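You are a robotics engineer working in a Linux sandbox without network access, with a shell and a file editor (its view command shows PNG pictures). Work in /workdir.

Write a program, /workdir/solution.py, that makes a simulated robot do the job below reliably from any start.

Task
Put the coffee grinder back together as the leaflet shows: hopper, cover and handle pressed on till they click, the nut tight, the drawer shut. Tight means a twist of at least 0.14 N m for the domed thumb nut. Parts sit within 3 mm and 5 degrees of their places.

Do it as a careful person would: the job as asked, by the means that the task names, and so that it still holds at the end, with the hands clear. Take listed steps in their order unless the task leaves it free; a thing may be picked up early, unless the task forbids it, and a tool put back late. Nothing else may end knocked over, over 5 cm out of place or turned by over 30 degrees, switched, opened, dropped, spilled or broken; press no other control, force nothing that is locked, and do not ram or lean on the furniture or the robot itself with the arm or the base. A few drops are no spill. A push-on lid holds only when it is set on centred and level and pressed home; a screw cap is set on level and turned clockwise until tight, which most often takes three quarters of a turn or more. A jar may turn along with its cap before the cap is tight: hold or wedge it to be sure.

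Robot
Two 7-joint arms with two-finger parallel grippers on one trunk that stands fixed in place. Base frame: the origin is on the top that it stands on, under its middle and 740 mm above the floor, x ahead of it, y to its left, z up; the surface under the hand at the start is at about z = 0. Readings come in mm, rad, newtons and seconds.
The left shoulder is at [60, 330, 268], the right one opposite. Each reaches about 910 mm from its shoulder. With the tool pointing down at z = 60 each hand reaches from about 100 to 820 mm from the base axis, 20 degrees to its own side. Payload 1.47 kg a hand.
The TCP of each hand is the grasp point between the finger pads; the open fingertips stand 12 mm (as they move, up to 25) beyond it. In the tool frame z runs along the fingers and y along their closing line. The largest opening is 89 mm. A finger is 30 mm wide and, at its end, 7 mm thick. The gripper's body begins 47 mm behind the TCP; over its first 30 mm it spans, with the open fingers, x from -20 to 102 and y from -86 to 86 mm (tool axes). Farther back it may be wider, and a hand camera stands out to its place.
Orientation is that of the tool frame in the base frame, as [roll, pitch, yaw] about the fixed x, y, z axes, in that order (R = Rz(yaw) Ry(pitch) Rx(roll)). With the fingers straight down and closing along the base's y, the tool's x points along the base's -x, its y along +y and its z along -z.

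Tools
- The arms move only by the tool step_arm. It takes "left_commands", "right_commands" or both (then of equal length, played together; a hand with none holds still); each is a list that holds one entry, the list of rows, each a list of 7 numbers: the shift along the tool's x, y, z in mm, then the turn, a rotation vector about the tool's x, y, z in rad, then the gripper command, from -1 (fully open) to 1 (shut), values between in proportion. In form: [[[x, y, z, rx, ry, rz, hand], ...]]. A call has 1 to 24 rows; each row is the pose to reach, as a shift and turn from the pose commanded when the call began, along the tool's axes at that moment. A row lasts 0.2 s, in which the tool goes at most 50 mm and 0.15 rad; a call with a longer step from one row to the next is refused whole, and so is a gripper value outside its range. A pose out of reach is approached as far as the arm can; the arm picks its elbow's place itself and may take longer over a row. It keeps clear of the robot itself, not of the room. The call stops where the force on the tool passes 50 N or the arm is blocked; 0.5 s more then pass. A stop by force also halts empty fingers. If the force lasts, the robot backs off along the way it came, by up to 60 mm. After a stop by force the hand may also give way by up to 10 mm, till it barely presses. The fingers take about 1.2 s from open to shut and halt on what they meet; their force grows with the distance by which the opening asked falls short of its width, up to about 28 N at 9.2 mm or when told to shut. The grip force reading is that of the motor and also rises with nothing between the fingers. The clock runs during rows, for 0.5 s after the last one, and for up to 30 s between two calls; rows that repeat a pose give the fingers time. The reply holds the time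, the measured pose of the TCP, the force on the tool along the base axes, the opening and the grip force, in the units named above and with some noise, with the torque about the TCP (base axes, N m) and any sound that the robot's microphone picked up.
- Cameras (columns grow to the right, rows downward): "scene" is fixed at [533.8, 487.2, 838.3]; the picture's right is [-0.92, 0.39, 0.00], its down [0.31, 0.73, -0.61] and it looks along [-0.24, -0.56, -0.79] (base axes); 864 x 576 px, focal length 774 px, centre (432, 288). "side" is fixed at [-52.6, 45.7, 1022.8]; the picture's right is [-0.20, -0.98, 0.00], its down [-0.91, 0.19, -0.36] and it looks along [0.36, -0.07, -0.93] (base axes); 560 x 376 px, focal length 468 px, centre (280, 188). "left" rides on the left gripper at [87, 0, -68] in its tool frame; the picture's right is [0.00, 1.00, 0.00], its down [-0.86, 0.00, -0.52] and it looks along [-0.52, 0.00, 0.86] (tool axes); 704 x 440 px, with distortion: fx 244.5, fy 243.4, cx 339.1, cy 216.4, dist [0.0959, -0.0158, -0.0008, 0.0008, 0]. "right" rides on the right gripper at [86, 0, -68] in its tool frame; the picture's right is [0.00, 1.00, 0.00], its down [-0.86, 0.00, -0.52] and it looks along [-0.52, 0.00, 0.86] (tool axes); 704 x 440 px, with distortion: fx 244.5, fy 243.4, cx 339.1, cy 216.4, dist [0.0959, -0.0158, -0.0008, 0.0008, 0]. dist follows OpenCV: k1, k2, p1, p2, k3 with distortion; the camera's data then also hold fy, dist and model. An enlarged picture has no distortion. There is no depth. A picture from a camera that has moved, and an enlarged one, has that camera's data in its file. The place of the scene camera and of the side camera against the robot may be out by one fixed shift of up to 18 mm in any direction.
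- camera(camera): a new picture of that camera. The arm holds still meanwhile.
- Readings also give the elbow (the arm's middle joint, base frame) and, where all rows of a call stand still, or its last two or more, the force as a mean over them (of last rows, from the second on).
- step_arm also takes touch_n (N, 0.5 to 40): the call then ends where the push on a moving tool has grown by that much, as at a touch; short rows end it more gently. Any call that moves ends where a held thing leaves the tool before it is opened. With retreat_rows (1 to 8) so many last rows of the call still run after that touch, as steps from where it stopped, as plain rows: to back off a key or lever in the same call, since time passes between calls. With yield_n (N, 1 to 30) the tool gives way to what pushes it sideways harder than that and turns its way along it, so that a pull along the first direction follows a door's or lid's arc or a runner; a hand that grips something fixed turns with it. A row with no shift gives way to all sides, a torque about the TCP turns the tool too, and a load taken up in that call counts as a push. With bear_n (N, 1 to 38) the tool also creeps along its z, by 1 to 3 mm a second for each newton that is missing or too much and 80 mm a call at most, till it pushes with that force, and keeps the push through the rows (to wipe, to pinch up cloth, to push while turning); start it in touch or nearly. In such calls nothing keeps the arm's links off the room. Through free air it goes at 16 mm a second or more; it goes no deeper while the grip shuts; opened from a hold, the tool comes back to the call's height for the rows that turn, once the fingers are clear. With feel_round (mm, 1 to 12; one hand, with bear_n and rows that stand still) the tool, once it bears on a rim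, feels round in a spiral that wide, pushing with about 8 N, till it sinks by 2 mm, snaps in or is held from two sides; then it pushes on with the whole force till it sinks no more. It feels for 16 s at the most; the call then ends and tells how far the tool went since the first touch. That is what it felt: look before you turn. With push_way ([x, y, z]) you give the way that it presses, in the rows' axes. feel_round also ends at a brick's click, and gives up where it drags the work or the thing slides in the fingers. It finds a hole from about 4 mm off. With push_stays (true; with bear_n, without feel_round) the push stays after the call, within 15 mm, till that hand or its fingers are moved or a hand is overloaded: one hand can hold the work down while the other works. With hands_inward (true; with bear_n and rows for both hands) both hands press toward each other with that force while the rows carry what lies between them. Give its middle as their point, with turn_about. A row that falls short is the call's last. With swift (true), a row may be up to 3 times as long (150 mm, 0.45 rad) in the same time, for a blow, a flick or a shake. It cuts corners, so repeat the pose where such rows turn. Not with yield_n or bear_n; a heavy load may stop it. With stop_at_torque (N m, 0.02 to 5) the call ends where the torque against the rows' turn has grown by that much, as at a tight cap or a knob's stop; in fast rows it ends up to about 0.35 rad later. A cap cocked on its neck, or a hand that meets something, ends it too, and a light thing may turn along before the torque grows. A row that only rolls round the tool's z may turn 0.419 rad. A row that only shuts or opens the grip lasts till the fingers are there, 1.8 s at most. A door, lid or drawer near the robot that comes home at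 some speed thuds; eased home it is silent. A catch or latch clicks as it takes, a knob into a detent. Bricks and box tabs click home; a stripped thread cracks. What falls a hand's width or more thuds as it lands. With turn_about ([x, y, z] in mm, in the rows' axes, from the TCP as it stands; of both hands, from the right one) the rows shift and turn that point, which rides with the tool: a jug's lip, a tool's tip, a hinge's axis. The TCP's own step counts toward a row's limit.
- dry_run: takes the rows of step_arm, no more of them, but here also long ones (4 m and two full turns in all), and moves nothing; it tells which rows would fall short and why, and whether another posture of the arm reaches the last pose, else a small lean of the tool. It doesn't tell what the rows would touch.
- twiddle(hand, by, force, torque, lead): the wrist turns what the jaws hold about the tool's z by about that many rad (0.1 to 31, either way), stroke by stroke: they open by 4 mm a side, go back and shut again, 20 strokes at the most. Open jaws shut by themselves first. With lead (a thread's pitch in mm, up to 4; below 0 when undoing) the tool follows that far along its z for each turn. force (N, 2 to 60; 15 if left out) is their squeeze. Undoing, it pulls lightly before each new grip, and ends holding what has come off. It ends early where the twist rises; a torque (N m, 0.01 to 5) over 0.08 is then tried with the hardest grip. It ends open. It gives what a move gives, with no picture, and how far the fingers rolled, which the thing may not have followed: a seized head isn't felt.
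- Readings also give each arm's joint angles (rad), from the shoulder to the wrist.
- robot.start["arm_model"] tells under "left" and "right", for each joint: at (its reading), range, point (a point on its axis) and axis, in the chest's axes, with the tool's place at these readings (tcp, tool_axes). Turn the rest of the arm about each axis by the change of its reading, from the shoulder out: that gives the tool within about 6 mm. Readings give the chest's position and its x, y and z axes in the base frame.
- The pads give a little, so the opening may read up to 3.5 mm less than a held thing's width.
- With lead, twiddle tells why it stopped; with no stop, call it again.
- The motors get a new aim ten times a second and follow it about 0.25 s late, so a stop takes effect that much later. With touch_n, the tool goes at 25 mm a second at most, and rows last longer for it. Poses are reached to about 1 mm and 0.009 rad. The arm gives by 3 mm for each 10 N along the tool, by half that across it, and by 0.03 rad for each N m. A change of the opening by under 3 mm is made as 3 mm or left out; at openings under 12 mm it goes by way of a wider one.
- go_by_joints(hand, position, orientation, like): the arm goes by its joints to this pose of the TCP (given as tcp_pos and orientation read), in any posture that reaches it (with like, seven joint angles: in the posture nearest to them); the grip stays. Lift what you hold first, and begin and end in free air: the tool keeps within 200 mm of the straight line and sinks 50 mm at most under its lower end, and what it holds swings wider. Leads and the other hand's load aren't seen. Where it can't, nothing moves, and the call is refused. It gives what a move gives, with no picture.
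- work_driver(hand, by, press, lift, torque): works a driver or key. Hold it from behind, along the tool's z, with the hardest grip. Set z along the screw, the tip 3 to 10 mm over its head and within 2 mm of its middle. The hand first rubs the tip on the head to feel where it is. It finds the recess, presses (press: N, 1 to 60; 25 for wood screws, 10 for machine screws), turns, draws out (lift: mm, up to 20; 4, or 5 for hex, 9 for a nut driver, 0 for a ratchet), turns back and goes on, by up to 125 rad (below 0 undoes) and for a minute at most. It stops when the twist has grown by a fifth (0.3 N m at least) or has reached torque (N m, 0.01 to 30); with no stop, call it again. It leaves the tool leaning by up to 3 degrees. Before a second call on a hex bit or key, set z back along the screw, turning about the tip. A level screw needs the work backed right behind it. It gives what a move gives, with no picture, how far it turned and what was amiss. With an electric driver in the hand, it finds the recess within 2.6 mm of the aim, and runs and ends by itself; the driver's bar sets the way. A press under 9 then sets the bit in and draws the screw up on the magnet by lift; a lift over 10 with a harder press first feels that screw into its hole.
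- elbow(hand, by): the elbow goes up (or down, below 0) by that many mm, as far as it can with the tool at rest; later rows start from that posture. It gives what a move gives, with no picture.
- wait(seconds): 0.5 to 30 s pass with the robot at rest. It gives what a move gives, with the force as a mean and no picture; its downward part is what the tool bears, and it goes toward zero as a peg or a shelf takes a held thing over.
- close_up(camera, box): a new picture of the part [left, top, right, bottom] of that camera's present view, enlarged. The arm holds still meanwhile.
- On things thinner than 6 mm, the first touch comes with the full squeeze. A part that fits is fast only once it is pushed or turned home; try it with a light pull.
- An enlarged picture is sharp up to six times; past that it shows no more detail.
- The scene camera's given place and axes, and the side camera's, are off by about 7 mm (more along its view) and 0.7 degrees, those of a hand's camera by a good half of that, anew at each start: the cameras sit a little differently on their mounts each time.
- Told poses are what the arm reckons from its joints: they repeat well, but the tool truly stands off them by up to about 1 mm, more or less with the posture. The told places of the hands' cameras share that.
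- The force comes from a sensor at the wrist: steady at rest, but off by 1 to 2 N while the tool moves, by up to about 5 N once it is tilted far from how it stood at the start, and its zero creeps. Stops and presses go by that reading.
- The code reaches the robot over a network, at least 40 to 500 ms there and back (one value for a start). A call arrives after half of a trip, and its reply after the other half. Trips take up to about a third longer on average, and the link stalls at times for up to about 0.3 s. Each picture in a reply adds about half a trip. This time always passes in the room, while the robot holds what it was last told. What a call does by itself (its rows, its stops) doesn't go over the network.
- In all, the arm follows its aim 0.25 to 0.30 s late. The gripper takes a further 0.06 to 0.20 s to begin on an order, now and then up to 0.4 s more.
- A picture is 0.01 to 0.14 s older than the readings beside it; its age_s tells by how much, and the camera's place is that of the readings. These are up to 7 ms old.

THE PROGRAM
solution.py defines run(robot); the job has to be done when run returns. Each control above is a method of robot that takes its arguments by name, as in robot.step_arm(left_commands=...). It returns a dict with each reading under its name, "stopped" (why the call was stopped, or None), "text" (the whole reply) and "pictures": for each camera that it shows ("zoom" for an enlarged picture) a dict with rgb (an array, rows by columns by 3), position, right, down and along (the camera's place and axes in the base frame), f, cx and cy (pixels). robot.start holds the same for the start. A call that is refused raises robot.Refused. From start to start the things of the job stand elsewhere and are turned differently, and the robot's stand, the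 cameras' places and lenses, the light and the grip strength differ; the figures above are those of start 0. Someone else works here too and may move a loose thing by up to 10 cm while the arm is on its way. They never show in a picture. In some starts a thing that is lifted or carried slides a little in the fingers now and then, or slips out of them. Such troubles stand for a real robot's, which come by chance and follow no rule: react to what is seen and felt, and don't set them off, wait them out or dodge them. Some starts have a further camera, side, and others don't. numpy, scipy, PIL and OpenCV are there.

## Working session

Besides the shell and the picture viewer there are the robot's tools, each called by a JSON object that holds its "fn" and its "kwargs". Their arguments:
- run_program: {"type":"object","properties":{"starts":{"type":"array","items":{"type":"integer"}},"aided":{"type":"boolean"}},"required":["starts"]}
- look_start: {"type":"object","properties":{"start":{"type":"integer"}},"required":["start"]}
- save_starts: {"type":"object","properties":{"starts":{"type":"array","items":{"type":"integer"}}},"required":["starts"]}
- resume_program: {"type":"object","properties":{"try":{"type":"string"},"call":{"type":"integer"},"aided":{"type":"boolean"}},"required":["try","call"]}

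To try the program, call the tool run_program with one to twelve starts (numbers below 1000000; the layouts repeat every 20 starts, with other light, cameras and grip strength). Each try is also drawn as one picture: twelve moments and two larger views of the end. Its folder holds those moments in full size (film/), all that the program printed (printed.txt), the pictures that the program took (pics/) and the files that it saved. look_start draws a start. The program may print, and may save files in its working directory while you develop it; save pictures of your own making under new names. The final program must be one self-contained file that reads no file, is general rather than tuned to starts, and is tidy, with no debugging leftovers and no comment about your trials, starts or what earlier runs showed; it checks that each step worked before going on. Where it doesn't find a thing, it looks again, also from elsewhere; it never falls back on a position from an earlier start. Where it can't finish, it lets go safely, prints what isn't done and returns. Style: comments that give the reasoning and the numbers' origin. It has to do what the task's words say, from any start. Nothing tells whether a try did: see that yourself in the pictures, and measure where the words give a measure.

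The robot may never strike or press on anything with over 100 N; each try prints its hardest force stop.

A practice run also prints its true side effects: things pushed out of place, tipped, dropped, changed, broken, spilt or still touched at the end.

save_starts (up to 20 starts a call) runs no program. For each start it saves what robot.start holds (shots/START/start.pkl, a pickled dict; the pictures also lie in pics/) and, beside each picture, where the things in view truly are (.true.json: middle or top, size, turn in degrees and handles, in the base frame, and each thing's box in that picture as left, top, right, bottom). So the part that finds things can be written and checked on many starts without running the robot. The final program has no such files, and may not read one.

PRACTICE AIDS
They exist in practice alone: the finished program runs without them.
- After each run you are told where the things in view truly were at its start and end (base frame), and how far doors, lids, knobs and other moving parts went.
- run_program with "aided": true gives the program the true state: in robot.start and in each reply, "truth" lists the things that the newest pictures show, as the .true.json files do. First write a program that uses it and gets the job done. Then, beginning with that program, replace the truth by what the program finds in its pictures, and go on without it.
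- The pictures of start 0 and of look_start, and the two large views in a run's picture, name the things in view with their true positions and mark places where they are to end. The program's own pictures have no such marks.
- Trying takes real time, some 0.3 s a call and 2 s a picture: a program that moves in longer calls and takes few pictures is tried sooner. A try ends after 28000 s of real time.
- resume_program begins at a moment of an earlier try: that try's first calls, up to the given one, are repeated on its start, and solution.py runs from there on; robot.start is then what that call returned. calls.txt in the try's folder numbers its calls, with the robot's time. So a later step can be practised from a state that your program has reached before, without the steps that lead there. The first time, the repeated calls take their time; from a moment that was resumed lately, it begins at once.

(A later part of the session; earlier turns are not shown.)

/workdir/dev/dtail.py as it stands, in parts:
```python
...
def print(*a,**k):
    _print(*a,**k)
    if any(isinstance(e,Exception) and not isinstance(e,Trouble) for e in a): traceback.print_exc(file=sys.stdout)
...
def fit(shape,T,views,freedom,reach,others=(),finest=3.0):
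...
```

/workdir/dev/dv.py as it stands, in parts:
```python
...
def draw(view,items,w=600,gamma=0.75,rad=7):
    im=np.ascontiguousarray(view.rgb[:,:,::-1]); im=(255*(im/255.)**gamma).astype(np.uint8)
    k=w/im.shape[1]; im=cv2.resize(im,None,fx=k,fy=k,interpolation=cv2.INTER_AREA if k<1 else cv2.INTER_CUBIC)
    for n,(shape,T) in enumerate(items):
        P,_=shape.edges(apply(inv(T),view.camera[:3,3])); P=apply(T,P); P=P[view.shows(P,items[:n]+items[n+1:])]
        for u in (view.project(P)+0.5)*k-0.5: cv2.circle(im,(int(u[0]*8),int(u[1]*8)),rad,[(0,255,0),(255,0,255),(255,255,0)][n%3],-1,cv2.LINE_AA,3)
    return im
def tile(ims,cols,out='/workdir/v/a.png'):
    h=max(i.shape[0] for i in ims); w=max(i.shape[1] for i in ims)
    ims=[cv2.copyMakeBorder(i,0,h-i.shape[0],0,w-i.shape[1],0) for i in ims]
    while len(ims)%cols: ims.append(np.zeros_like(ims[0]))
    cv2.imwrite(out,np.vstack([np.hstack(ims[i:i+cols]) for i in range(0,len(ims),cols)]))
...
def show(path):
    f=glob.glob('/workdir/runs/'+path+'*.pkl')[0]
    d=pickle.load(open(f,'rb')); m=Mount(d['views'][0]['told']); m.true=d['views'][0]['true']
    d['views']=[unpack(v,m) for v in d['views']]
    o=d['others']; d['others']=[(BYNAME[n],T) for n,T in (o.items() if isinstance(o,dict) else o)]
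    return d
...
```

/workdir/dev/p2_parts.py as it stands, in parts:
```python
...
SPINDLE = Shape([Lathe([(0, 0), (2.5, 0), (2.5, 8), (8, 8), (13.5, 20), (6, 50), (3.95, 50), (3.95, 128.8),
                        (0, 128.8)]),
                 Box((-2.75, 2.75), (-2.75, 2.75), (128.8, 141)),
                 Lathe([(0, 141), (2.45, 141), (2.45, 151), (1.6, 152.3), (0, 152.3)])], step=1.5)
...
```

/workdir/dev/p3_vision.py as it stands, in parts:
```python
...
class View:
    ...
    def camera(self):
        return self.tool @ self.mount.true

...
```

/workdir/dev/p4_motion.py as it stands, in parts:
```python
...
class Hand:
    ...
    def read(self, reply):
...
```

```bash
cd /workdir; r=047_start44; cut -c1-200 runs/$r/printed.txt | grep -v "peek" | sed -n '1,140p'
```

```text
[0 0s] ===== finding the grinder
[9 14s]  fit find_housing housing 0.13 e34 [ 427.4 -163.    57.3] y0.4 t0.0 moved [-0.6 -1.  -0.2] 0.4deg TRUE [420.0, -155.0, 58.0] y-90.0 t0
[9 14s]  random route right 2
[23 40s]  fit calibrate housing 0.33 e429 [ 419.7 -154.    57.7] y0.5 t0.0 moved [-7.7  9.   0.2] 0.0deg TRUE [420.0, -155.0, 58.0] y-90.0 t0
[23 40s]  fit calibrate housing 0.34 e441 [ 419.7 -154.    57.8] y0.4 t0.0 moved [-0.   0.1  0.1] 0.1deg TRUE [420.0, -155.0, 58.0] y-90.0 t0
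[23 40s]  fit calibrate housing 0.33 e437 [ 419.7 -154.    57.9] y0.3 t0.0 moved [-0.   0.   0.1] 0.0deg TRUE [420.0, -155.0, 58.0] y-90.0 t0
[23 40s] mount [  1.7  -2.9 -10.6] y-0.2 t0.7
[69 112s]  matches hopper False (0.21 e36 [519. 100.  25.] t11) (0.02 e-26 [ 205. -201.   25.] t15) (0.02 e-26 [523.  80.  27.] t14)
[69 112s]  matches cover False (0.38 e42 [343.  16.  28.] t1) (0.04 e-4 [ 462. -487.   18.] t12) (0.05 e-4 [ 437. -485.   17.] t8)
[69 112s]  matches drawer False (0.36 e96 [ 230. -146.   28.] t1) (0.28 e67 [ 245. -155.   29.] t2) (0.14 e15 [ 239. -179.   29.] t2)
[69 112s]  matches ring False (0.36 e68 [248.  42.  26.] t1) (0.05 e-8 [ 489. -106.   32.] t4) (0.05 e-10 [533. 122.  16.] t2)
[69 112s]  matches crank False (0.27 e42 [ 454. -438.   10.] t4) (0.15 e11 [ 432. -442.    9.] t8) (0.09 e-1 [ 480. -396.   14.] t5)
[69 112s]  matches collar False (0.39 e44 [ 476. -349.   19.] t2) (0.14 e5 [ 418. -348.   13.] t13) (0.06 e-4 [ 371. -347.   11.] t11)
[69 112s]  matches handle False (0.37 e31 [413.  93.  16.] t1) (0.10 e0 [ 585. -478.   18.] t13) (0.10 e-0 [550. 117.  17.] t10)
[69 112s]  matches washer False (0.35 e27 [ 379. -242.   14.] t22) (0.33 e26 [ 416. -349.   18.] t5) (0.04 e-6 [ 471. -342.   21.] t9)
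[69 112s]  matches nut False (0.31 e23 [ 415. -349.   18.] t5) (0.13 e3 [ 489. -428.   12.] t20) (0.09 e-1 [ 586. -141.   10.] t11)
[70 143s] CHECKPOINT 0 real 186 cpu 50
[70 143s] ===== drawer
[76 150s]  fit look_closely drawer 0.31 e273 [ 230.8 -146.    29.7] y-31.6 t0.5 moved [ 1.  -0.4  1.9] 1.8deg TRUE [231.0, -147.0, 29.0] y-122.0 t0
[76 150s]  matches drawer True (0.37 e115 [ 231. -146.   30.] t0) (0.34 e78 [ 247. -156.   27.] t179) (0.29 e66 [ 230. -146.   29.] t176)
[76 150s]  fit look_closely drawer 0.32 e285 [ 230.8 -146.    29.9] y-31.6 t0.5 moved [-0.   0.2 -0.2] 0.2deg TRUE [231.0, -147.0, 29.0] y-122.0 t0
[76 150s]  fit look_closely drawer 0.28 e182 [ 246.7 -155.2   26.7] y148.7 t178.2 moved [-0.2  0.3 -0.3] 0.5deg TRUE [231.0, -147.0, 29.0] y-122.0 t0
[76 150s]  fit look_closely drawer 0.33 e293 [ 230.8 -146.    29.7] y-31.7 t0.5 moved [ 0.  -0.  -0.1] 0.1deg TRUE [231.0, -147.0, 29.0] y-122.0 t0
[76 150s]  fit levelled drawer 0.31 e265 [ 230.8 -146.1   29.2] y-31.7 t0.0 moved [ 0.  -0.1  0. ] 0.0deg TRUE [231.0, -147.0, 29.0] y-122.0 t0
[76 150s] pick drawer lean 0.00 cost 0.8 gap 85 w 69 [20.    0.   30.52]
[81 162s]  fit pick drawer 0.36 e95 [ 230.7 -146.    29.2] y-31.6 t0.0 moved [-0.1  0.1  0. ] 0.0deg TRUE [231.0, -147.0, 29.0] y-122.0 t0
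[93 176s]  fit seen_in_hand drawer 0.21 e20 [ 229.9 -145.9   29.6] y-31.6 t0.3 moved [-0.  -0.1 -0.3] 0.4deg TRUE [231.0, -147.0, 29.0] y-122.0 t0
[94 178s]  gap 70.0
[97 180s]  fit seen_in_hand drawer 0.23 e24 [ 295.3 -154.4   63. ] y0.4 t0.6 moved [0.2 0.8 0.6] 0.6deg TRUE [296.0, -155.0, 62.0] y-90.0 t0
[97 180s]  load [0. 0. 0.] y0.0 t0.0 70.0 TRUE [296.0, -155.0, 62.0] y-90.0 t0
[102 186s]   force [ 279.8 -154.8   57.6] [-0.1 -0.2 -0.7]
[105 192s]   force [ 290.4 -154.5   51.5] [-0.1 -0.3  0.3]
[111 206s]  fed drawer [ 2.9 -0.1 -0.1]
[122 224s]  fit look_closely drawer 0.22 e97 [ 344.9 -153.8   37.6] y0.3 t6.3 moved [-1.6  0.8 -3.2] 6.5deg TRUE [346.0, -155.0, 38.0] y-90.0 t6
[137 249s]  fit see_housing housing 0.36 e209 [ 420.9 -154.3   57.6] y0.5 t0.0 moved [ 1.2 -0.4  0.1] 0.1deg TRUE [421.0, -155.0, 58.0] y-90.0 t0
[143 257s]  fit look_closely drawer 0.28 e25 [ 401.9 -154.6   41.8] y0.7 t0.2 moved [-1.8 -0.1  2.6] 0.3deg TRUE [404.0, -155.0, 39.0] y-90.0 t0
[144 259s] CHECKPOINT 1 real 368 cpu 60
[144 259s] ===== burr ring
[150 267s]  fit look_closely ring 0.47 e299 [247.9  42.1  26.4] y-0.0 t0.3 moved [0.  0.3 0. ] 0.3deg TRUE [248.0, 41.0, 26.0] y-17.0 t0
[150 267s]  fit look_closely ring 0.52 e341 [247.9  42.1  26.4] y-0.0 t0.3 moved [-0.  0.  0.] 0.0deg TRUE [248.0, 41.0, 26.0] y-17.0 t0
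[150 267s]  fit levelled ring 0.52 e338 [247.7  42.1  26. ] y-0.0 t0.0 moved [-0.2 -0.1  0. ] 0.0deg TRUE [248.0, 41.0, 26.0] y-17.0 t0
[150 267s] pick ring lean 0.00 cost 1.0 gap 68 w 52.2 [ 0.    0.   46.64]
[154 281s]  fit pick ring 0.53 e115 [247.5  42.3  26. ] y-0.0 t0.0 moved [-0.2  0.3  0. ] 0.0deg TRUE [248.0, 41.0, 26.0] y-17.0 t0
[166 295s]  fit seen_in_hand ring 0.56 e106 [247.9  41.6  27.2] y0.0 t0.4 moved [0.2 0.2 1.4] 0.3deg TRUE [248.0, 41.0, 26.0] y-17.0 t0
[167 297s]  gap 51.9
[171 301s]  fit seen_in_hand ring 0.51 e96 [ 420.2 -153.7  145.1] y-14.4 t0.4 moved [-0.3 -0.2  0.1] 0.4deg TRUE [420.0, -154.0, 144.0] y-31.0 t0
[171 301s]  load [0. 0. 0.] y0.0 t0.0 51.9 TRUE [420.0, -154.0, 144.0] y-31.0 t0
[172 303s]   force [ 420.3 -153.7  174.1] [-0.1 -0.1 -1.9]
[178 315s]  fed ring [-0.2  0.6 -0.2]
[187 329s]  fit look_closely ring 0.53 e297 [ 420.7 -153.9   99.8] y-14.9 t0.2 moved [-0.1 -0.1  1. ] 0.4deg TRUE [421.0, -155.0, 99.0] y-32.0 t0
[188 330s] CHECKPOINT 2 real 474 cpu 72
[188 330s] ===== spindle
[194 339s]  fit look_closely spindle 0.20 e64 [ 474.9 -279.3   86. ] y-90.0 t0.2 moved [ 0.2 -0.3 -0.1] 0.2deg TRUE [475.0, -280.0, 86.0] y-90.0 t0
[201 350s]  matches spindle True (0.15 e12 [ 537. -367.    9.] t90) (0.10 e-1 [ 527. -300.   13.] t91) (0.09 e-4 [ 528. -326.   12.] t99)
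[208 365s]  fit look_closely spindle 0.16 e59 [ 537.  -368.3    5.8] y84.0 t88.3 moved [-0.  -1.1 -3. ] 1.8deg TRUE [475.0, -280.0, 86.0] y-90.0 t0
[208 365s]  matches spindle True (0.15 e10 [ 528. -344.    6.] t93) (0.16 e9 [ 529. -356.    5.] t91) (0.15 e8 [ 537. -360.    7.] t89)
[208 365s]  fit look_closely spindle 0.14 e30 [ 528.3 -344.3    5.4] y100.5 t92.5 moved [ 0.1 -0.5 -0.4] 0.3deg TRUE [475.0, -280.0, 86.0] y-90.0 t0
[208 365s]  fit look_closely spindle 0.14 e38 [ 528.8 -355.8    4.5] y-90.2 t90.7 moved [ 0.1 -0.2 -0.3] 0.2deg TRUE [475.0, -280.0, 86.0] y-90.0 t0
[254 437s]  matches spindle True (0.04 e-7 [ 274. -526.    5.] t99) (0.06 e-11 [ 113. -398.    5.] t96) (0.04 e-17 [ 241. -528.    8.] t96)
[305 526s]  matches spindle True (0.12 e5 [  63. -555.    9.] t97) (0.08 e-4 [ 109. -401.    5.] t93) (0.08 e-5 [ 20. 270.   8.] t98)
[305 526s]  fit look_closely spindle 0.00 e-0 [  62.9 -554.9    8.7] y2.4 t96.8 moved [0. 0. 0.] 0.0deg TRUE [475.0, -280.0, 86.0] y-90.0 t0
[305 526s]  matches spindle True 
Trying again: the spindle can't be found
[315 554s]  matches spindle True (0.15 e13 [ 485. -421.   10.] t93) (0.11 e2 [ 530. -315.   12.] t94) (0.08 e-6 [ 530. -366.   14.] t94)
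[322 571s]  fit look_closely spindle 0.06 e-30 [ 485.6 -428.3   10. ] y5.1 t91.8 moved [ 0.5 -6.8  0.1] 0.8deg TRUE [475.0, -280.0, 86.0] y-90.0 t0
[322 571s]  matches spindle True (0.08 e-6 [ 477. -423.    9.] t94) (0.07 e-8 [ 498. -427.   10.] t93)
[322 571s]  fit look_closely spindle 0.07 e-27 [ 477.1 -422.9    8.6] y16.6 t93.6 moved [ 0.2 -0.1 -0.2] 0.2deg TRUE [475.0, -280.0, 86.0] y-90.0 t0
[322 571s]  fit look_closely spindle 0.05 e-44 [ 498.3 -427.3   10.1] y7.3 t92.6 moved [ 0.1 -0.1 -0.1] 0.1deg TRUE [475.0, -280.0, 86.0] y-90.0 t0
[368 644s]  matches spindle True (0.03 e-12 [ 294. -526.    6.] t91) (0.03 e-15 [ 242. -524.    5.] t92) (0.03 e-19 [ 114. -396.    8.] t98)
[419 735s]  matches spindle True (0.14 e9 [  58. -552.   11.] t95) (0.11 e3 [  77. -553.   10.] t94) (0.11 e1 [ 550. -100.   11.] t92)
[419 735s]  fit look_closely spindle 0.00 e-0 [  57.7 -551.6   10.6] y0.6 t94.5 moved [0. 0. 0.] 0.0deg TRUE [475.0, -280.0, 86.0] y-90.0 t0
[419 735s]  matches spindle True 
Trying again: the spindle can't be found
[428 761s]  matches spindle True (0.16 e14 [ 484. -425.    7.] t93) (0.12 e6 [ 530. -358.   14.] t95) (0.10 e-1 [ 534. -307.   10.] t97)
[434 772s]  fit look_closely spindle 0.07 e-21 [ 487.6 -432.4    6.7] y-160.6 t88.6 moved [ 3.4 -7.2 -0.5] 5.9deg TRUE [475.0, -280.0, 86.0] y-90.0 t0
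[434 772s]  matches spindle True (0.08 e-7 [ 477. -423.    8.] t93) (0.06 e-10 [ 492. -432.    9.] t91)
[434 772s]  fit look_closely spindle 0.06 e-31 [ 476.8 -423.1    7.8] y17.1 t92.8 moved [ 0.1 -0.  -0.2] 0.1deg TRUE [475.0, -280.0, 86.0] y-90.0 t0
[434 772s]  fit look_closely spindle 0.06 e-28 [ 492.2 -431.9    8.5] y7.9 t90.5 moved [ 0.4  0.3 -0.1] 0.6deg TRUE [475.0, -280.0, 86.0] y-90.0 t0
[441 787s]  fit look_closely spindle 0.13 e24 [ 529.4 -358.3   16.3] y97.5 t89.9 moved [-0.5 -0.8  2. ] 5.1deg TRUE [475.0, -280.0, 86.0] y-90.0 t0
[441 787s]  matches spindle True (0.17 e22 [ 529. -385.   16.] t91) (0.14 e13 [ 529. -358.   17.] t90) (0.15 e6 [ 538. -398.    6.] t89)
[441 787s]  fit look_closely spindle 0.14 e39 [ 529.5 -384.8   16.4] y-105.1 t91.4 moved [-0.   0.4  0.2] 0.1deg TRUE [475.0, -280.0, 86.0] y-90.0 t0
[441 787s]  fit look_closely spindle 0.13 e25 [ 529.3 -358.3   16.6] y-91.5 t90.2 moved [-0. -0. -0.] 0.3deg TRUE [475.0, -280.0, 86.0] y-90.0 t0
[487 862s]  matches spindle True (0.03 e-12 [ 241. -526.    4.] t92) (0.06 e-12 [ 476. -526.    8.] t97) (0.03 e-16 [ 115. -397.    9.] t100)
[536 946s]  matches spindle True (0.14 e9 [  65. -554.    9.] t93) (0.09 e-4 [ 135. -546.    8.] t94) (0.07 e-6 [ 110. -402.    5.] t93)
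[536 946s]  fit look_closely spindle 0.00 e-0 [  64.6 -554.3    9.2] y0.2 t93.4 moved [0. 0. 0.] 0.0deg TRUE [475.0, -280.0, 86.0] y-90.0 t0
[536 946s]  matches spindle True 
Trying again: the spindle can't be found
[546 972s]  matches spindle True (0.16 e11 [ 482. -426.    7.] t91) (0.10 e0 [ 530. -317.   11.] t92) (0.10 e-1 [ 530. -370.   12.] t95)
[552 984s]  fit look_closely spindle 0.04 e-44 [ 487.7 -432.4    5.9] y-169.4 t87.0 moved [ 5.5 -6.7 -1. ] 4.6deg TRUE [475.0, -280.0, 86.0] y-90.0 t0
[552 984s]  matches spindle True (0.05 e-14 [ 474. -399.    9.] t93) (0.05 e-14 [ 512. -411.    9.] t99)
[552 984s]  fit look_closely spindle 0.04 e-55 [ 474.  -399.4    9. ] y1.0 t92.9 moved [-0.1 -0.2  0. ] 0.2deg TRUE [475.0, -280.0, 86.0] y-90.0 t0
[552 984s]  fit look_closely spindle 0.04 e-50 [ 511.8 -410.8    9.2] y-171.8 t98.8 moved [-0.  -0.  -0.2] 0.0deg TRUE [475.0, -280.0, 86.0] y-90.0 t0
[598 1060s]  matches spindle True (0.05 e-8 [ 470. -528.    7.] t100) (0.06 e-9 [ 113. -397.    4.] t96) (0.03 e-17 [ 272. -525.    7.] t97)
[646 1144s]  matches spindle True (0.15 e12 [  58. -554.    9.] t92) (0.11 e2 [  85. -552.   12.] t97) (0.08 e-5 [ 139. -545.    9.] t98)
[646 1144s]  fit look_closely spindle 0.00 e-0 [  57.6 -554.     9. ] y-1.5 t92.4 moved [0. 0. 0.] 0.0deg TRUE [475.0, -280.0, 86.0] y-90.0 t0
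[646 1144s]  matches spindle True 
Trying again: the spindle can't be found
[656 1170s]  matches spindle True (0.14 e10 [ 485. -422.   10.] t93) (0.05 e-3 [ 402. -409.    9.] t93) (0.09 e-4 [ 530. -315.   11.] t91)
[663 1185s]  fit look_closely spindle 0.05 e-42 [ 487.1 -421.4    7.4] y6.5 t92.6 moved [ 2.1  0.2 -2.3] 0.6deg TRUE [475.0, -280.0, 86.0] y-90.0 t0
[663 1185s]  matches spindle True (0.07 e-9 [ 477. -423.    8.] t94) (0.06 e-11 [ 484. -441.   10.] t91) (0.04 e-14 [ 520. -436.    9.] t98)
[663 1185s]  fit look_closely spindle 0.06 e-36 [ 476.9 -422.8    8.2] y16.1 t94.3 moved [ 0.1 -0.1 -0.3] 0.2deg TRUE [475.0, -280.0, 86.0] y-90.0 t0
[663 1185s]  fit look_closely spindle 0.05 e-39 [ 484.2 -440.7    9.2] y-172.9 t91.3 moved [ 0.2 -0.1 -0.4] 0.2deg TRUE [475.0, -280.0, 86.0] y-90.0 t0
[709 1256s]  matches spindle True (0.07 e-9 [ 113. -399.    5.] t95) (0.05 e-10 [ 241. -532.    3.] t93) (0.06 e-12 [ 476. -525.    9.] t97)
[760 1347s]  matches spindle True (0.20 e18 [  82. -556.    7.] t91) (0.08 e-4 [ 137. -547.    7.] t96) (0.07 e-8 [  60. -552.    8.] t96)
[760 1347s]  fit look_closely spindle 0.00 e-0 [  82.5 -555.9    7. ] y-2.0 t91.2 moved [0. 0. 0.] 0.0deg TRUE [475.0, -280.0, 86.0] y-90.0 t0
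[760 1347s]  matches spindle True 
Trying again: the spindle can't be found
[769 1371s]  matches spindle True (0.16 e14 [ 483. -425.    8.] t92) (0.12 e6 [ 530. -316.   12.] t93) (0.11 e1 [ 530. -366.   14.] t94)
[775 1383s]  fit look_closely spindle 0.06 e-24 [ 476.8 -432.9    8.9] y10.8 t94.8 moved [-6.2 -7.8  1.2] 3.6deg TRUE [475.0, -280.0, 86.0] y-90.0 t0
[775 1383s]  matches spindle True (0.09 e-4 [ 506. -426.   11.] t92) (0.07 e-7 [ 492. -437.   10.] t97)
[775 1383s]  fit look_closely spindle 0.05 e-37 [ 505.6 -426.5   10.9] y6.9 t91.3 moved [-0.3 -0.   0.1] 0.6deg TRUE [475.0, -280.0, 86.0] y-90.0 t0
[775 1383s]  fit look_closely spindle 0.06 e-27 [ 492.1 -436.8   10.3] y7.3 t97.4 moved [-0.   0.1  0.1] 0.2deg TRUE [475.0, -280.0, 86.0] y-90.0 t0
[783 1398s]  fit look_closely spindle 0.10 e4 [ 529.3 -318.9   14.1] y90.0 t95.4 moved [-0.8 -2.9  2.4] 2.3deg TRUE [493.0, -238.0, 86.0] y-89.0 t5
[783 1398s]  matches spindle True (0.09 e-3 [ 530. -346.   12.] t97) (0.03 e-5 [ 529. -329.    9.] t90) (0.07 e-8 [ 527. -330.   11.] t92)
[783 1398s]  fit look_closely spindle 0.09 e-10 [ 529.3 -345.1   12.3] y90.2 t96.5 moved [-0.3  0.8  0.7] 0.1deg TRUE [493.0, -238.0, 86.0] y-89.0 t5
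[783 1398s]  fit look_closely spindle 0.02 e-77 [ 529.3 -328.4    9.2] y100.0 t89.4 moved [-0.1  0.2 -0. ] 0.1deg TRUE [493.0, -238.0, 86.0] y-89.0 t5
[829 1470s]  matches spindle True (0.07 e-8 [ 113. -396.    4.] t95) (0.05 e-14 [ 371. -530.    6.] t95) (0.04 e-14 [ 358. -527.    8.] t99)
[879 1555s]  matches spindle True (0.15 e15 [ 141. -537.   16.] t90) (0.14 e10 [  65. -556.    8.] t93)
[879 1555s]  fit look_closely spindle 0.00 e-0 [ 140.8 -536.9   15.6] y141.4 t89.7 moved [0. 0. 0.] 0.0deg TRUE [484.0, -183.0, 86.0] y-82.0 t0
[879 1555s]  matches spindle True 
[879 1555s]  fit look_closely spindle 0.00 e-0 [  64.8 -555.6    7.6] y0.1 t92.8 moved [0. 0. 0.] 0.0deg TRUE [484.0, -183.0, 86.0] y-82.0 t0
[879 1555s]  matches spindle True 
Trying again: the spindle can't be found
[882 1570s] NOT DONE spindle
```

View /workdir/runs/047_start44/film.png

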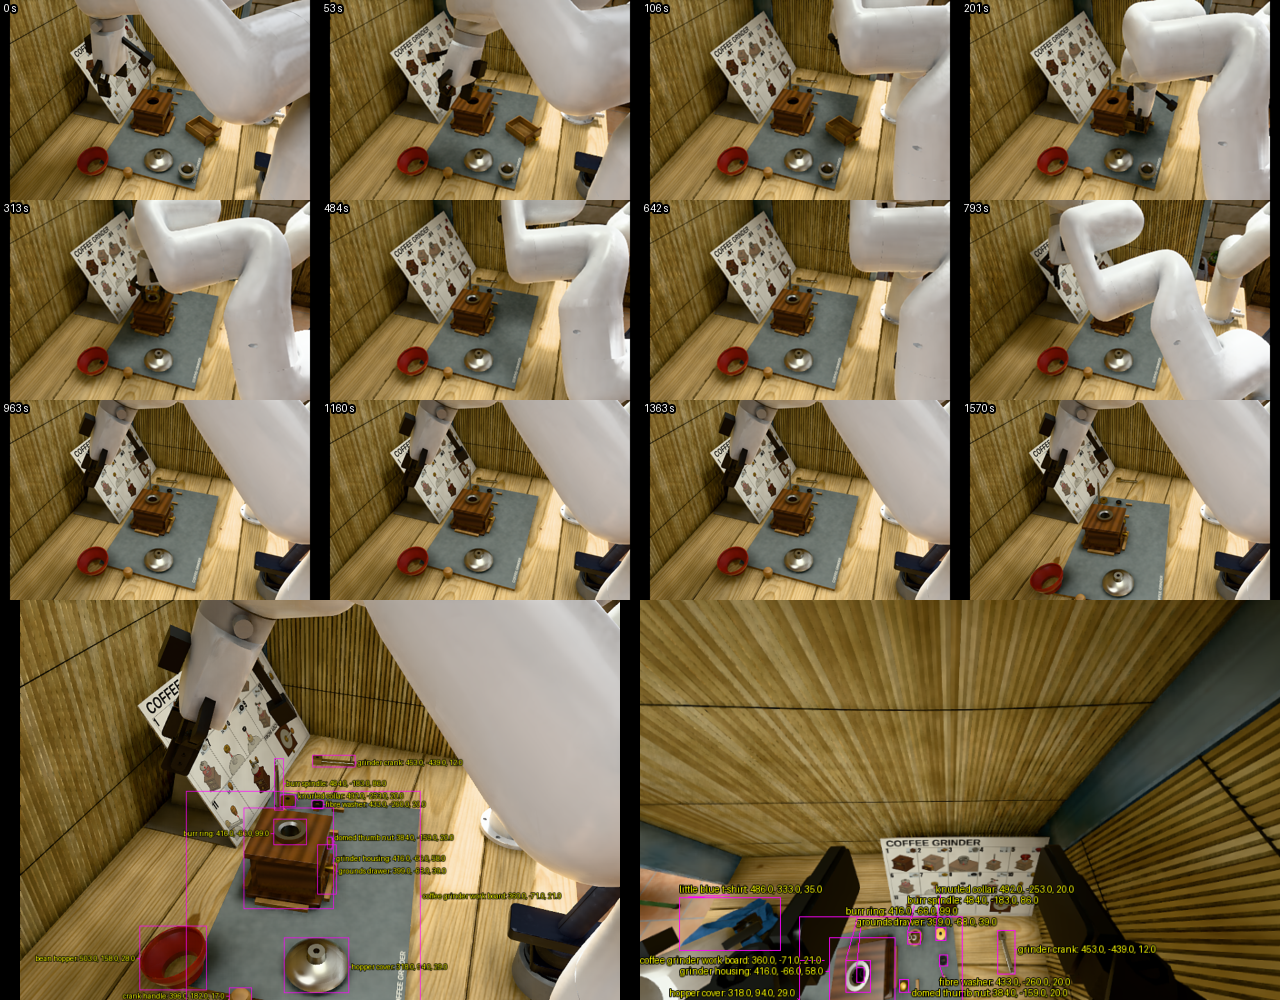

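```bash
cd /workdir; ls runs/047_start44 | grep "show_0194\|survey_00\|show_0009\|show_0023"; cat dev/dv.py; cat dev/t28.py; cat dev/p3_vision.py
```

```text
show_0009_001_housing.jpg
show_0009_001_housing.pkl
show_0023_002_housing.jpg
show_0023_002_housing.pkl
show_0194_019_spindle.jpg
show_0194_019_spindle.pkl
survey_0069.pkl
"""dev helpers"""
import pickle,sys,time,glob,json,os
for _f in sorted(glob.glob('/workdir/dev/p[1-7]*.py')): exec(open(_f).read())
np.set_printoptions(suppress=True,precision=2,linewidth=200)
BYNAME={n:p.shape for n,p in PARTS.items()}; BYNAME.update(fixtures=FIXTURES,housing=HOUSING,runway=Job.RUNWAY)
def draw(view,items,w=600,gamma=0.75,rad=7):
    im=np.ascontiguousarray(view.rgb[:,:,::-1]); im=(255*(im/255.)**gamma).astype(np.uint8)
    k=w/im.shape[1]; im=cv2.resize(im,None,fx=k,fy=k,interpolation=cv2.INTER_AREA if k<1 else cv2.INTER_CUBIC)
    for n,(shape,T) in enumerate(items):
        P,_=shape.edges(apply(inv(T),view.camera[:3,3])); P=apply(T,P); P=P[view.shows(P,items[:n]+items[n+1:])]
        for u in (view.project(P)+0.5)*k-0.5: cv2.circle(im,(int(u[0]*8),int(u[1]*8)),rad,[(0,255,0),(255,0,255),(255,255,0)][n%3],-1,cv2.LINE_AA,3)
    return im
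def tile(ims,cols,out='/workdir/v/a.png'):
    h=max(i.shape[0] for i in ims); w=max(i.shape[1] for i in ims)
    ims=[cv2.copyMakeBorder(i,0,h-i.shape[0],0,w-i.shape[1],0) for i in ims]
    while len(ims)%cols: ims.append(np.zeros_like(ims[0]))
    cv2.imwrite(out,np.vstack([np.hstack(ims[i:i+cols]) for i in range(0,len(ims),cols)]))
def desc(T): return f"{T[:3,3].round(2)} yaw {math.degrees(yaw_of(T)):.2f} tilt {math.degrees(tilt_of(T)):.2f}"
def unpack(d,m):
    v=View.__new__(View); v.rgb=d['rgb'] if 'rgb' in d else cv2.imdecode(d['jpg'],1); v.mount=m; v.focal=d['focal']; v.centre=d['centre']; v.size=np.array(v.rgb.shape[1::-1]); v.tool=d['tool']; v.slopes={}; v.scale=d.get('scale',1.5)
    v.fingers=[Box(*zip(b.lo-2,b.hi+2)) for b in fingers(min(d['gap'],89))+PALM[:1]]; return v
def show(path):
    f=glob.glob('/workdir/runs/'+path+'*.pkl')[0]
    d=pickle.load(open(f,'rb')); m=Mount(d['views'][0]['told']); m.true=d['views'][0]['true']
    d['views']=[unpack(v,m) for v in d['views']]
    o=d['others']; d['others']=[(BYNAME[n],T) for n,T in (o.items() if isinstance(o,dict) else o)]
    return d
def jobfrom(path):
    d=pickle.load(open('/workdir/runs/'+path,'rb'))
    class R: start=d['start']; Refused=KeyError
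    job=Job(R); job.things.update({n:(BYNAME[s],T) for n,(s,T) in d['things'].items()}); job.room.bench=d['bench']; job.hand.mount.true=d['true']
    if job.helper.T[1,3]>-480: job.helper.T=shift(280, -280, 800) @ turn(-1.1 * Y) @ turn(math.pi * Z) @ DOWN @ shift(0, 0, 247); job.helper.q=job.helper.chain.solve(job.helper.T)
    return job
exec(open('/workdir/dev/dv.py').read())
for run in sys.argv[1:]:
    f=sorted(glob.glob(f'/workdir/runs/{run}/survey_*.pkl'))[0]
    d=pickle.load(open(f,'rb')); m=Mount(d['views'][0]['told']); m.true=d['views'][0]['true']
    views=[unpack(v,m) for v in d['views']]
    job=jobfrom(run+'/ck_0.pkl'); keep={k:job.things[k] for k in('housing','fixtures','spindle')}; job.things.clear(); job.things.update(keep)
    c=d['centres']; t=time.process_time()
    sv=Survey([v.without(job.room.fixed()) for v in views],np.min(c,0)-150,np.max(c,0)+150)
    job.survey=lambda c: sv
    mm=job.matches
    def matches(s,n,th):
        r=mm(s,n,th); print(' ',n,th,' '.join(f'({m.support:.2f} e{m.evidence:.0f} {apply(m.pose,PARTS[n].shape.middle).round()} t{math.degrees(tilt_of(m.pose)):.0f})' for m in r[:3]),flush=True); return r
    job.matches=matches; print(run)
    job.take_stock([n for n in PARTS if n!='spindle']); print(time.process_time()-t)

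# ============================================================================
# Pictures, and fitting a shape's edges to them
# ============================================================================

def frame_of(picture):
    u, _, v = np.linalg.svd(np.column_stack([picture[k] for k in ("right", "down", "along")]))
    T = shift(picture["position"])
    T[:3, :3] = u @ v
    return T


class Mount:
    """Where the hand camera sits in the tool frame: as told, and as it truly does."""

    def __init__(self, told):
        self.told, self.true = told, told


def clearness(gx, gy, nx, ny):
    """How clearly (0 to 1) colour gradients show an edge with this normal, and their size along it.
    A gradient of 0.025 a pixel, about that of the bench's wood grain, counts half."""
    across = norm(gx * nx + gy * ny)
    return np.maximum(across - 1.5 * norm(gy * nx - gx * ny), 0) / (across + 0.025), across


class View:
    """An enlarged picture of the hand camera (these have no distortion), aimed at a point."""

    known = ()  # ends of the lines in the picture whose edges are left out

    def __init__(self, picture, mount, gap, aim):
        self.rgb, self.mount = picture["rgb"], mount
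        self.focal = np.array([picture["f"], picture.get("fy", picture["f"])])
        self.centre = np.array([picture["cx"], picture["cy"]]) - 0.5
        self.size = np.array(self.rgb.shape[1::-1])
        self.tool = frame_of(picture) @ inv(mount.told)
        self.fingers = [Box(*zip(b.lo - 2, b.hi + 2)) for b in fingers(gap) + PALM[:1]]
        self.slopes = {}
        self.scale = self.pixels_per_mm(aim)

    @property
    def camera(self):
        return self.tool @ self.mount.true

    def project(self, P, camera=None):
        P = apply(inv(self.camera if camera is None else camera), P)
        return P[..., :2] / np.maximum(P[..., 2:], 1) * self.focal + self.centre

    def shows(self, P, others=()):
        """Which points are in the picture and not behind the fingers or other (shape, pose)s."""
        u = self.project(P)
        seen = np.all((u > 2) & (u < self.size - 3), 1)
        eye = self.camera[:3, 3]
        for solid, T in [(box, self.tool) for box in self.fingers] + list(others):
            seen[seen] = ~solid.hides(apply(inv(T), P[seen]), apply(inv(T), eye))
        return seen

    def pixels_per_mm(self, point):
        C = self.camera
        return self.focal[0] / max((point - C[:3, 3]) @ C[:3, 2], 20)

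    def without(self, things):
        """The same view, blind to edges that run within 2.5 mm of those of these (shape, pose)s."""
        view = copy.copy(self)
        view.slopes, view.known = {}, []
        for shape, T in things:
            P, tangent = shape.edges(apply(inv(T), self.camera[:3, 3]))
            seen = self.shows(apply(T, P), [thing for thing in things if thing[0] is not shape])
            view.known += zip(*(self.project(apply(T, P + s * shape.step * tangent)[seen]) for s in (-0.5, 0.5)))
        return view

    def slope(self, level):
        """Colour gradients, halved in size level times. Logarithms make them independent of the
        light; colour counts double against brightness, so that shadows count for less."""
        if level not in self.slopes:
            image = np.log(self.rgb.astype(np.float32) + 20)
            grey = image.mean(2, keepdims=True)
            image = grey + 2 * (image - grey)
            for _ in range(level):
                image = cv2.pyrDown(image)
            image = cv2.GaussianBlur(image, (0, 0), 0.8 if level else 1.1)
            gx, gy = (cv2.Sobel(image, -1, *d, scale=1 / 8) for d in ((1, 0), (0, 1)))
            if self.known:
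                normals, size = np.zeros((*image.shape[:2], 2), np.float32), 2 ** level
                for a, b in self.known:
                    cv2.line(normals, np.round(a / size).astype(int), np.round(b / size).astype(int),
                             (b - a)[::-1] * [1, -1] / norm(b - a), round(5 * self.scale / size) + 2)
                nx, ny = normals[..., :1], normals[..., 1:]
                across = gx * nx + gy * ny
                gx, gy = gx - across * nx, gy - across * ny
            self.slopes[level] = gx, gy
        return self.slopes[level]

    def edge_strength(self, u, normal, offsets, level):
        """How clearly (0 to 1) an edge runs across each normal, at each offset along it."""
        at = ((u[:, None] + normal[:, None] * offsets[:, None]) / 2 ** level).astype(np.float32)
        gx, gy = (cv2.remap(g, at, None, cv2.INTER_LINEAR) for g in self.slope(level))
        return clearness(gx, gy, normal[:, 0, None, None], normal[:, 1, None, None])


class Contour:
    """A shape's visible edge points in some views, with the edges that the pictures show
    within reach (mm) on either side of them."""

    SAMPLES = 41

    def __init__(self, shape, T, views, reach, others):
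        self.reach = reach
        self.offsets = np.linspace(-reach, reach, self.SAMPLES)
        self.pivot = apply(T, shape.middle)
        tables = []
        for i, view in enumerate(views):
            C = view.camera
            P, tangent = shape.edges(apply(inv(T), C[:3, 3]))
            P, tangent = apply(T, P), tangent @ T[:3, :3].T
            seen = view.shows(P, others)
            P, tangent = P[seen], tangent[seen]
            if len(P) < 5:
                continue
            u = view.project(P)
            along = view.project(P + 0.1 * tangent) - u
            normal = along[:, ::-1] * [1, -1] / norm(along)[:, None]
            scale = view.pixels_per_mm(self.pivot)
            # How far (mm) each point moves along its normal as it moves along the base's axes,
            # as the part turns about its middle, and as the camera shifts and turns on its mount.
            way = np.column_stack([((view.project(P + 0.1 * a) - u) * normal).sum(1)
                                   for a in (X, Y, Z)]) / (0.1 * scale)
            moves = np.hstack([way, np.cross(P - self.pivot, way),
                               -way @ C[:3, :3], -np.cross(P - C[:3, 3], way) @ C[:3, :3]])
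            level = int(np.clip(math.log2(scale * max(reach / 16, 0.22)) + 0.5, 0, 3))
            # The arm stands off its reading by up to 1 mm, so each of several views may shift a little.
            slack = np.zeros((len(P), 2 * len(views)))
            slack[:, 2 * i:2 * i + 2] = normal * 0.5 * (len(views) > 1)
            # Neighbouring points share their errors: a view counts like 30 independent ones.
            tables.append((moves, slack, np.full(len(P), 30 / len(P)),
                           *view.edge_strength(u, normal, self.offsets * scale, level)))
        self.count = sum(len(t[0]) for t in tables)
        if self.count:
            self.moves, self.slack, self.share, self.strength, self.slope = map(np.concatenate, zip(*tables))

    def peaks(self):
        """The offset and clearness of each sample that is the crest of an edge."""
        a, b, c = self.slope[:, :-2], self.slope[:, 1:-1], self.slope[:, 2:]
        crest = (b > a) & (b >= c)
        between_samples = np.where(crest, (a - c) / np.minimum(2 * (a - 2 * b + c), -1e-9), 0)
        step = self.offsets[1] - self.offsets[0]
        return self.offsets[1:-1] + between_samples * step, self.strength[:, 1:-1] * crest

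    def sweep(self, freedom, rng):
        """The best of many random moves, drawn ever closer round the best so far. The columns of
        freedom are the likely moves, one standard deviation each."""
        pick = slice(None, None, self.count // 350 + 1)
        step = self.offsets[1] - self.offsets[0]
        moves = (self.moves[pick] @ freedom / step).astype(np.float32)
        table = self.strength[pick] - self.strength[pick].mean(1, keepdims=True)
        table[:, [0, -1]] = 0
        rows = np.arange(len(table)) * self.SAMPLES
        best = np.zeros((1, freedom.shape[1]))
        for spread, blur in ((1.0, 2.0), (0.45, 1.3), (0.2, 0.8), (0.08, 0.5)):
            smooth = cv2.GaussianBlur(table, (13, 1), blur).ravel()
            tries = best[rng.integers(len(best), size=2500)]
            tries = np.vstack([best, tries + spread * rng.standard_normal(tries.shape)])
            at = np.clip(tries.astype(np.float32) @ moves.T + self.SAMPLES / 2, 0, self.SAMPLES - 1)
            merit = smooth[at.astype(int) + rows].mean(1) - 0.002 * (tries ** 2).sum(1)
            best = tries[np.argsort(-merit)[:25]]
        return freedom @ best[0]

    def settle(self, freedom):
        """Least squares on the nearest crests, with an ever narrower reach. Gives the move and its
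        support: the mean clearness of the edges on the contour, less that of those beside it."""
        offsets, clear = self.peaks()
        A = np.hstack([self.moves @ freedom, self.slack])
        x = np.zeros(A.shape[1])

        def near(width, beside=0.0):
            return clear * np.exp(-0.5 * (((offsets - (A @ x)[:, None]) / self.reach - beside) / width) ** 2)

        for width in (0.3, 0.25, 0.2, 0.15, 0.12, 0.1, 0.1):
            weight = near(width)
            total = weight.sum(1)
            aim = (weight * offsets).sum(1) / (total + 1e-9)
            w = self.share * total / (total + 0.15)
            x = np.linalg.solve(A.T @ (A * w[:, None]) + 0.1 * np.eye(len(x)), A.T @ (w * aim))
        on, *off = (near(0.11, beside).max(1).mean() for beside in (0, -0.6, -0.4, 0.4, 0.6))
        return freedom @ x[:freedom.shape[1]], on - np.mean(off)


def freedom_of(shifts=(), turns=(), mount=(0, 0)):
    """Columns of likely moves: shifts and turns of the part (base frame), and of the camera."""
    columns = [np.r_[v, np.zeros(9)] for v in shifts] + [np.r_[0, 0, 0, v, np.zeros(6)] for v in turns]
    columns += [np.eye(12)[6 + i] * mount[i // 3] for i in range(6) if mount[i // 3]]
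    return np.array(columns).T


class Match:
    """A fitted pose. Its support is about 0 for a chance fit. Its evidence also grows with the length
    of edge that is explained, which tells a part from itself turned over."""

    def __init__(self, pose, support=0.0, count=0):
        self.pose, self.support, self.evidence = pose, support, count * (support - 0.1)


def fit(shape, T, views, freedom, reach, others=(), finest=3.0):
    """Moves the pose T (and the camera's mount, if it is free) till the shape's edges lie on
    those of the pictures, looking for them first within reach and at last within finest mm."""
    rng = np.random.default_rng(0)
    first = reach
    while True:
        contour = Contour(shape, T, views, reach, others)
        if contour.count < 20:
            return Match(T)
        if reach > finest:
            move = contour.sweep(freedom * reach / first, rng)
        else:
            move, support = contour.settle(freedom)
        T = shift(move[:3]) @ about(contour.pivot, move[3:6]) @ T
        views[0].mount.true = views[0].mount.true @ shift(move[6:9]) @ turn(move[9:])
        if reach <= finest:
            return Match(T, support, contour.count)
        reach = max(reach / 2.2, finest)
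```

```bash
cd /workdir; cat > dev/t29.py <<'E'
exec(open('/workdir/dev/dv.py').read())
d=show('047_start44/show_0194_019')
tile([draw(v,[],w=640) for v in d['views']]+[draw(v,[(SPINDLE,d['T2'])],w=640,rad=5) for v in d['views']],3)
for v in d['views']: print(v.scale, v.camera[:3,3], fit(SPINDLE,d['T2'],[v],d['freedom'],3,d['others']).support)
E
python3 dev/t29.py; grep -h "fit look_closely spindle" runs/0[34]*/printed.txt | awk '{print $6,$7,$8,$9,$10,$11}' | grep " 8[456]\.\| 8[456]\. " | sort | awk '{printf "%s ", $1}'; echo;  grep -h "fit find_housing" runs/0[34]*/printed.txt | awk '{printf "%s ", $6}'
```

```text
2.1955068368115707 [ 340.19 -205.19  272.97] 0.2190322430733247
2.282259459343168 [ 502.32 -319.53  322.67] 0.16235860059805643
2.261094772955846 [ 548.87 -141.37  270.14] 0.25835163756725454
0.20 0.21 0.23 0.23 0.27 0.27 0.28 0.28 0.28 0.29 0.29 0.32 
0.13 0.34 0.36 0.37 0.36 0.36 0.36 0.37 0.34 0.21 0.38 0.27 0.21 0.18 0.16 0.39 0.28 0.33 0.33 0.31 0.33 0.13 0.24 
```

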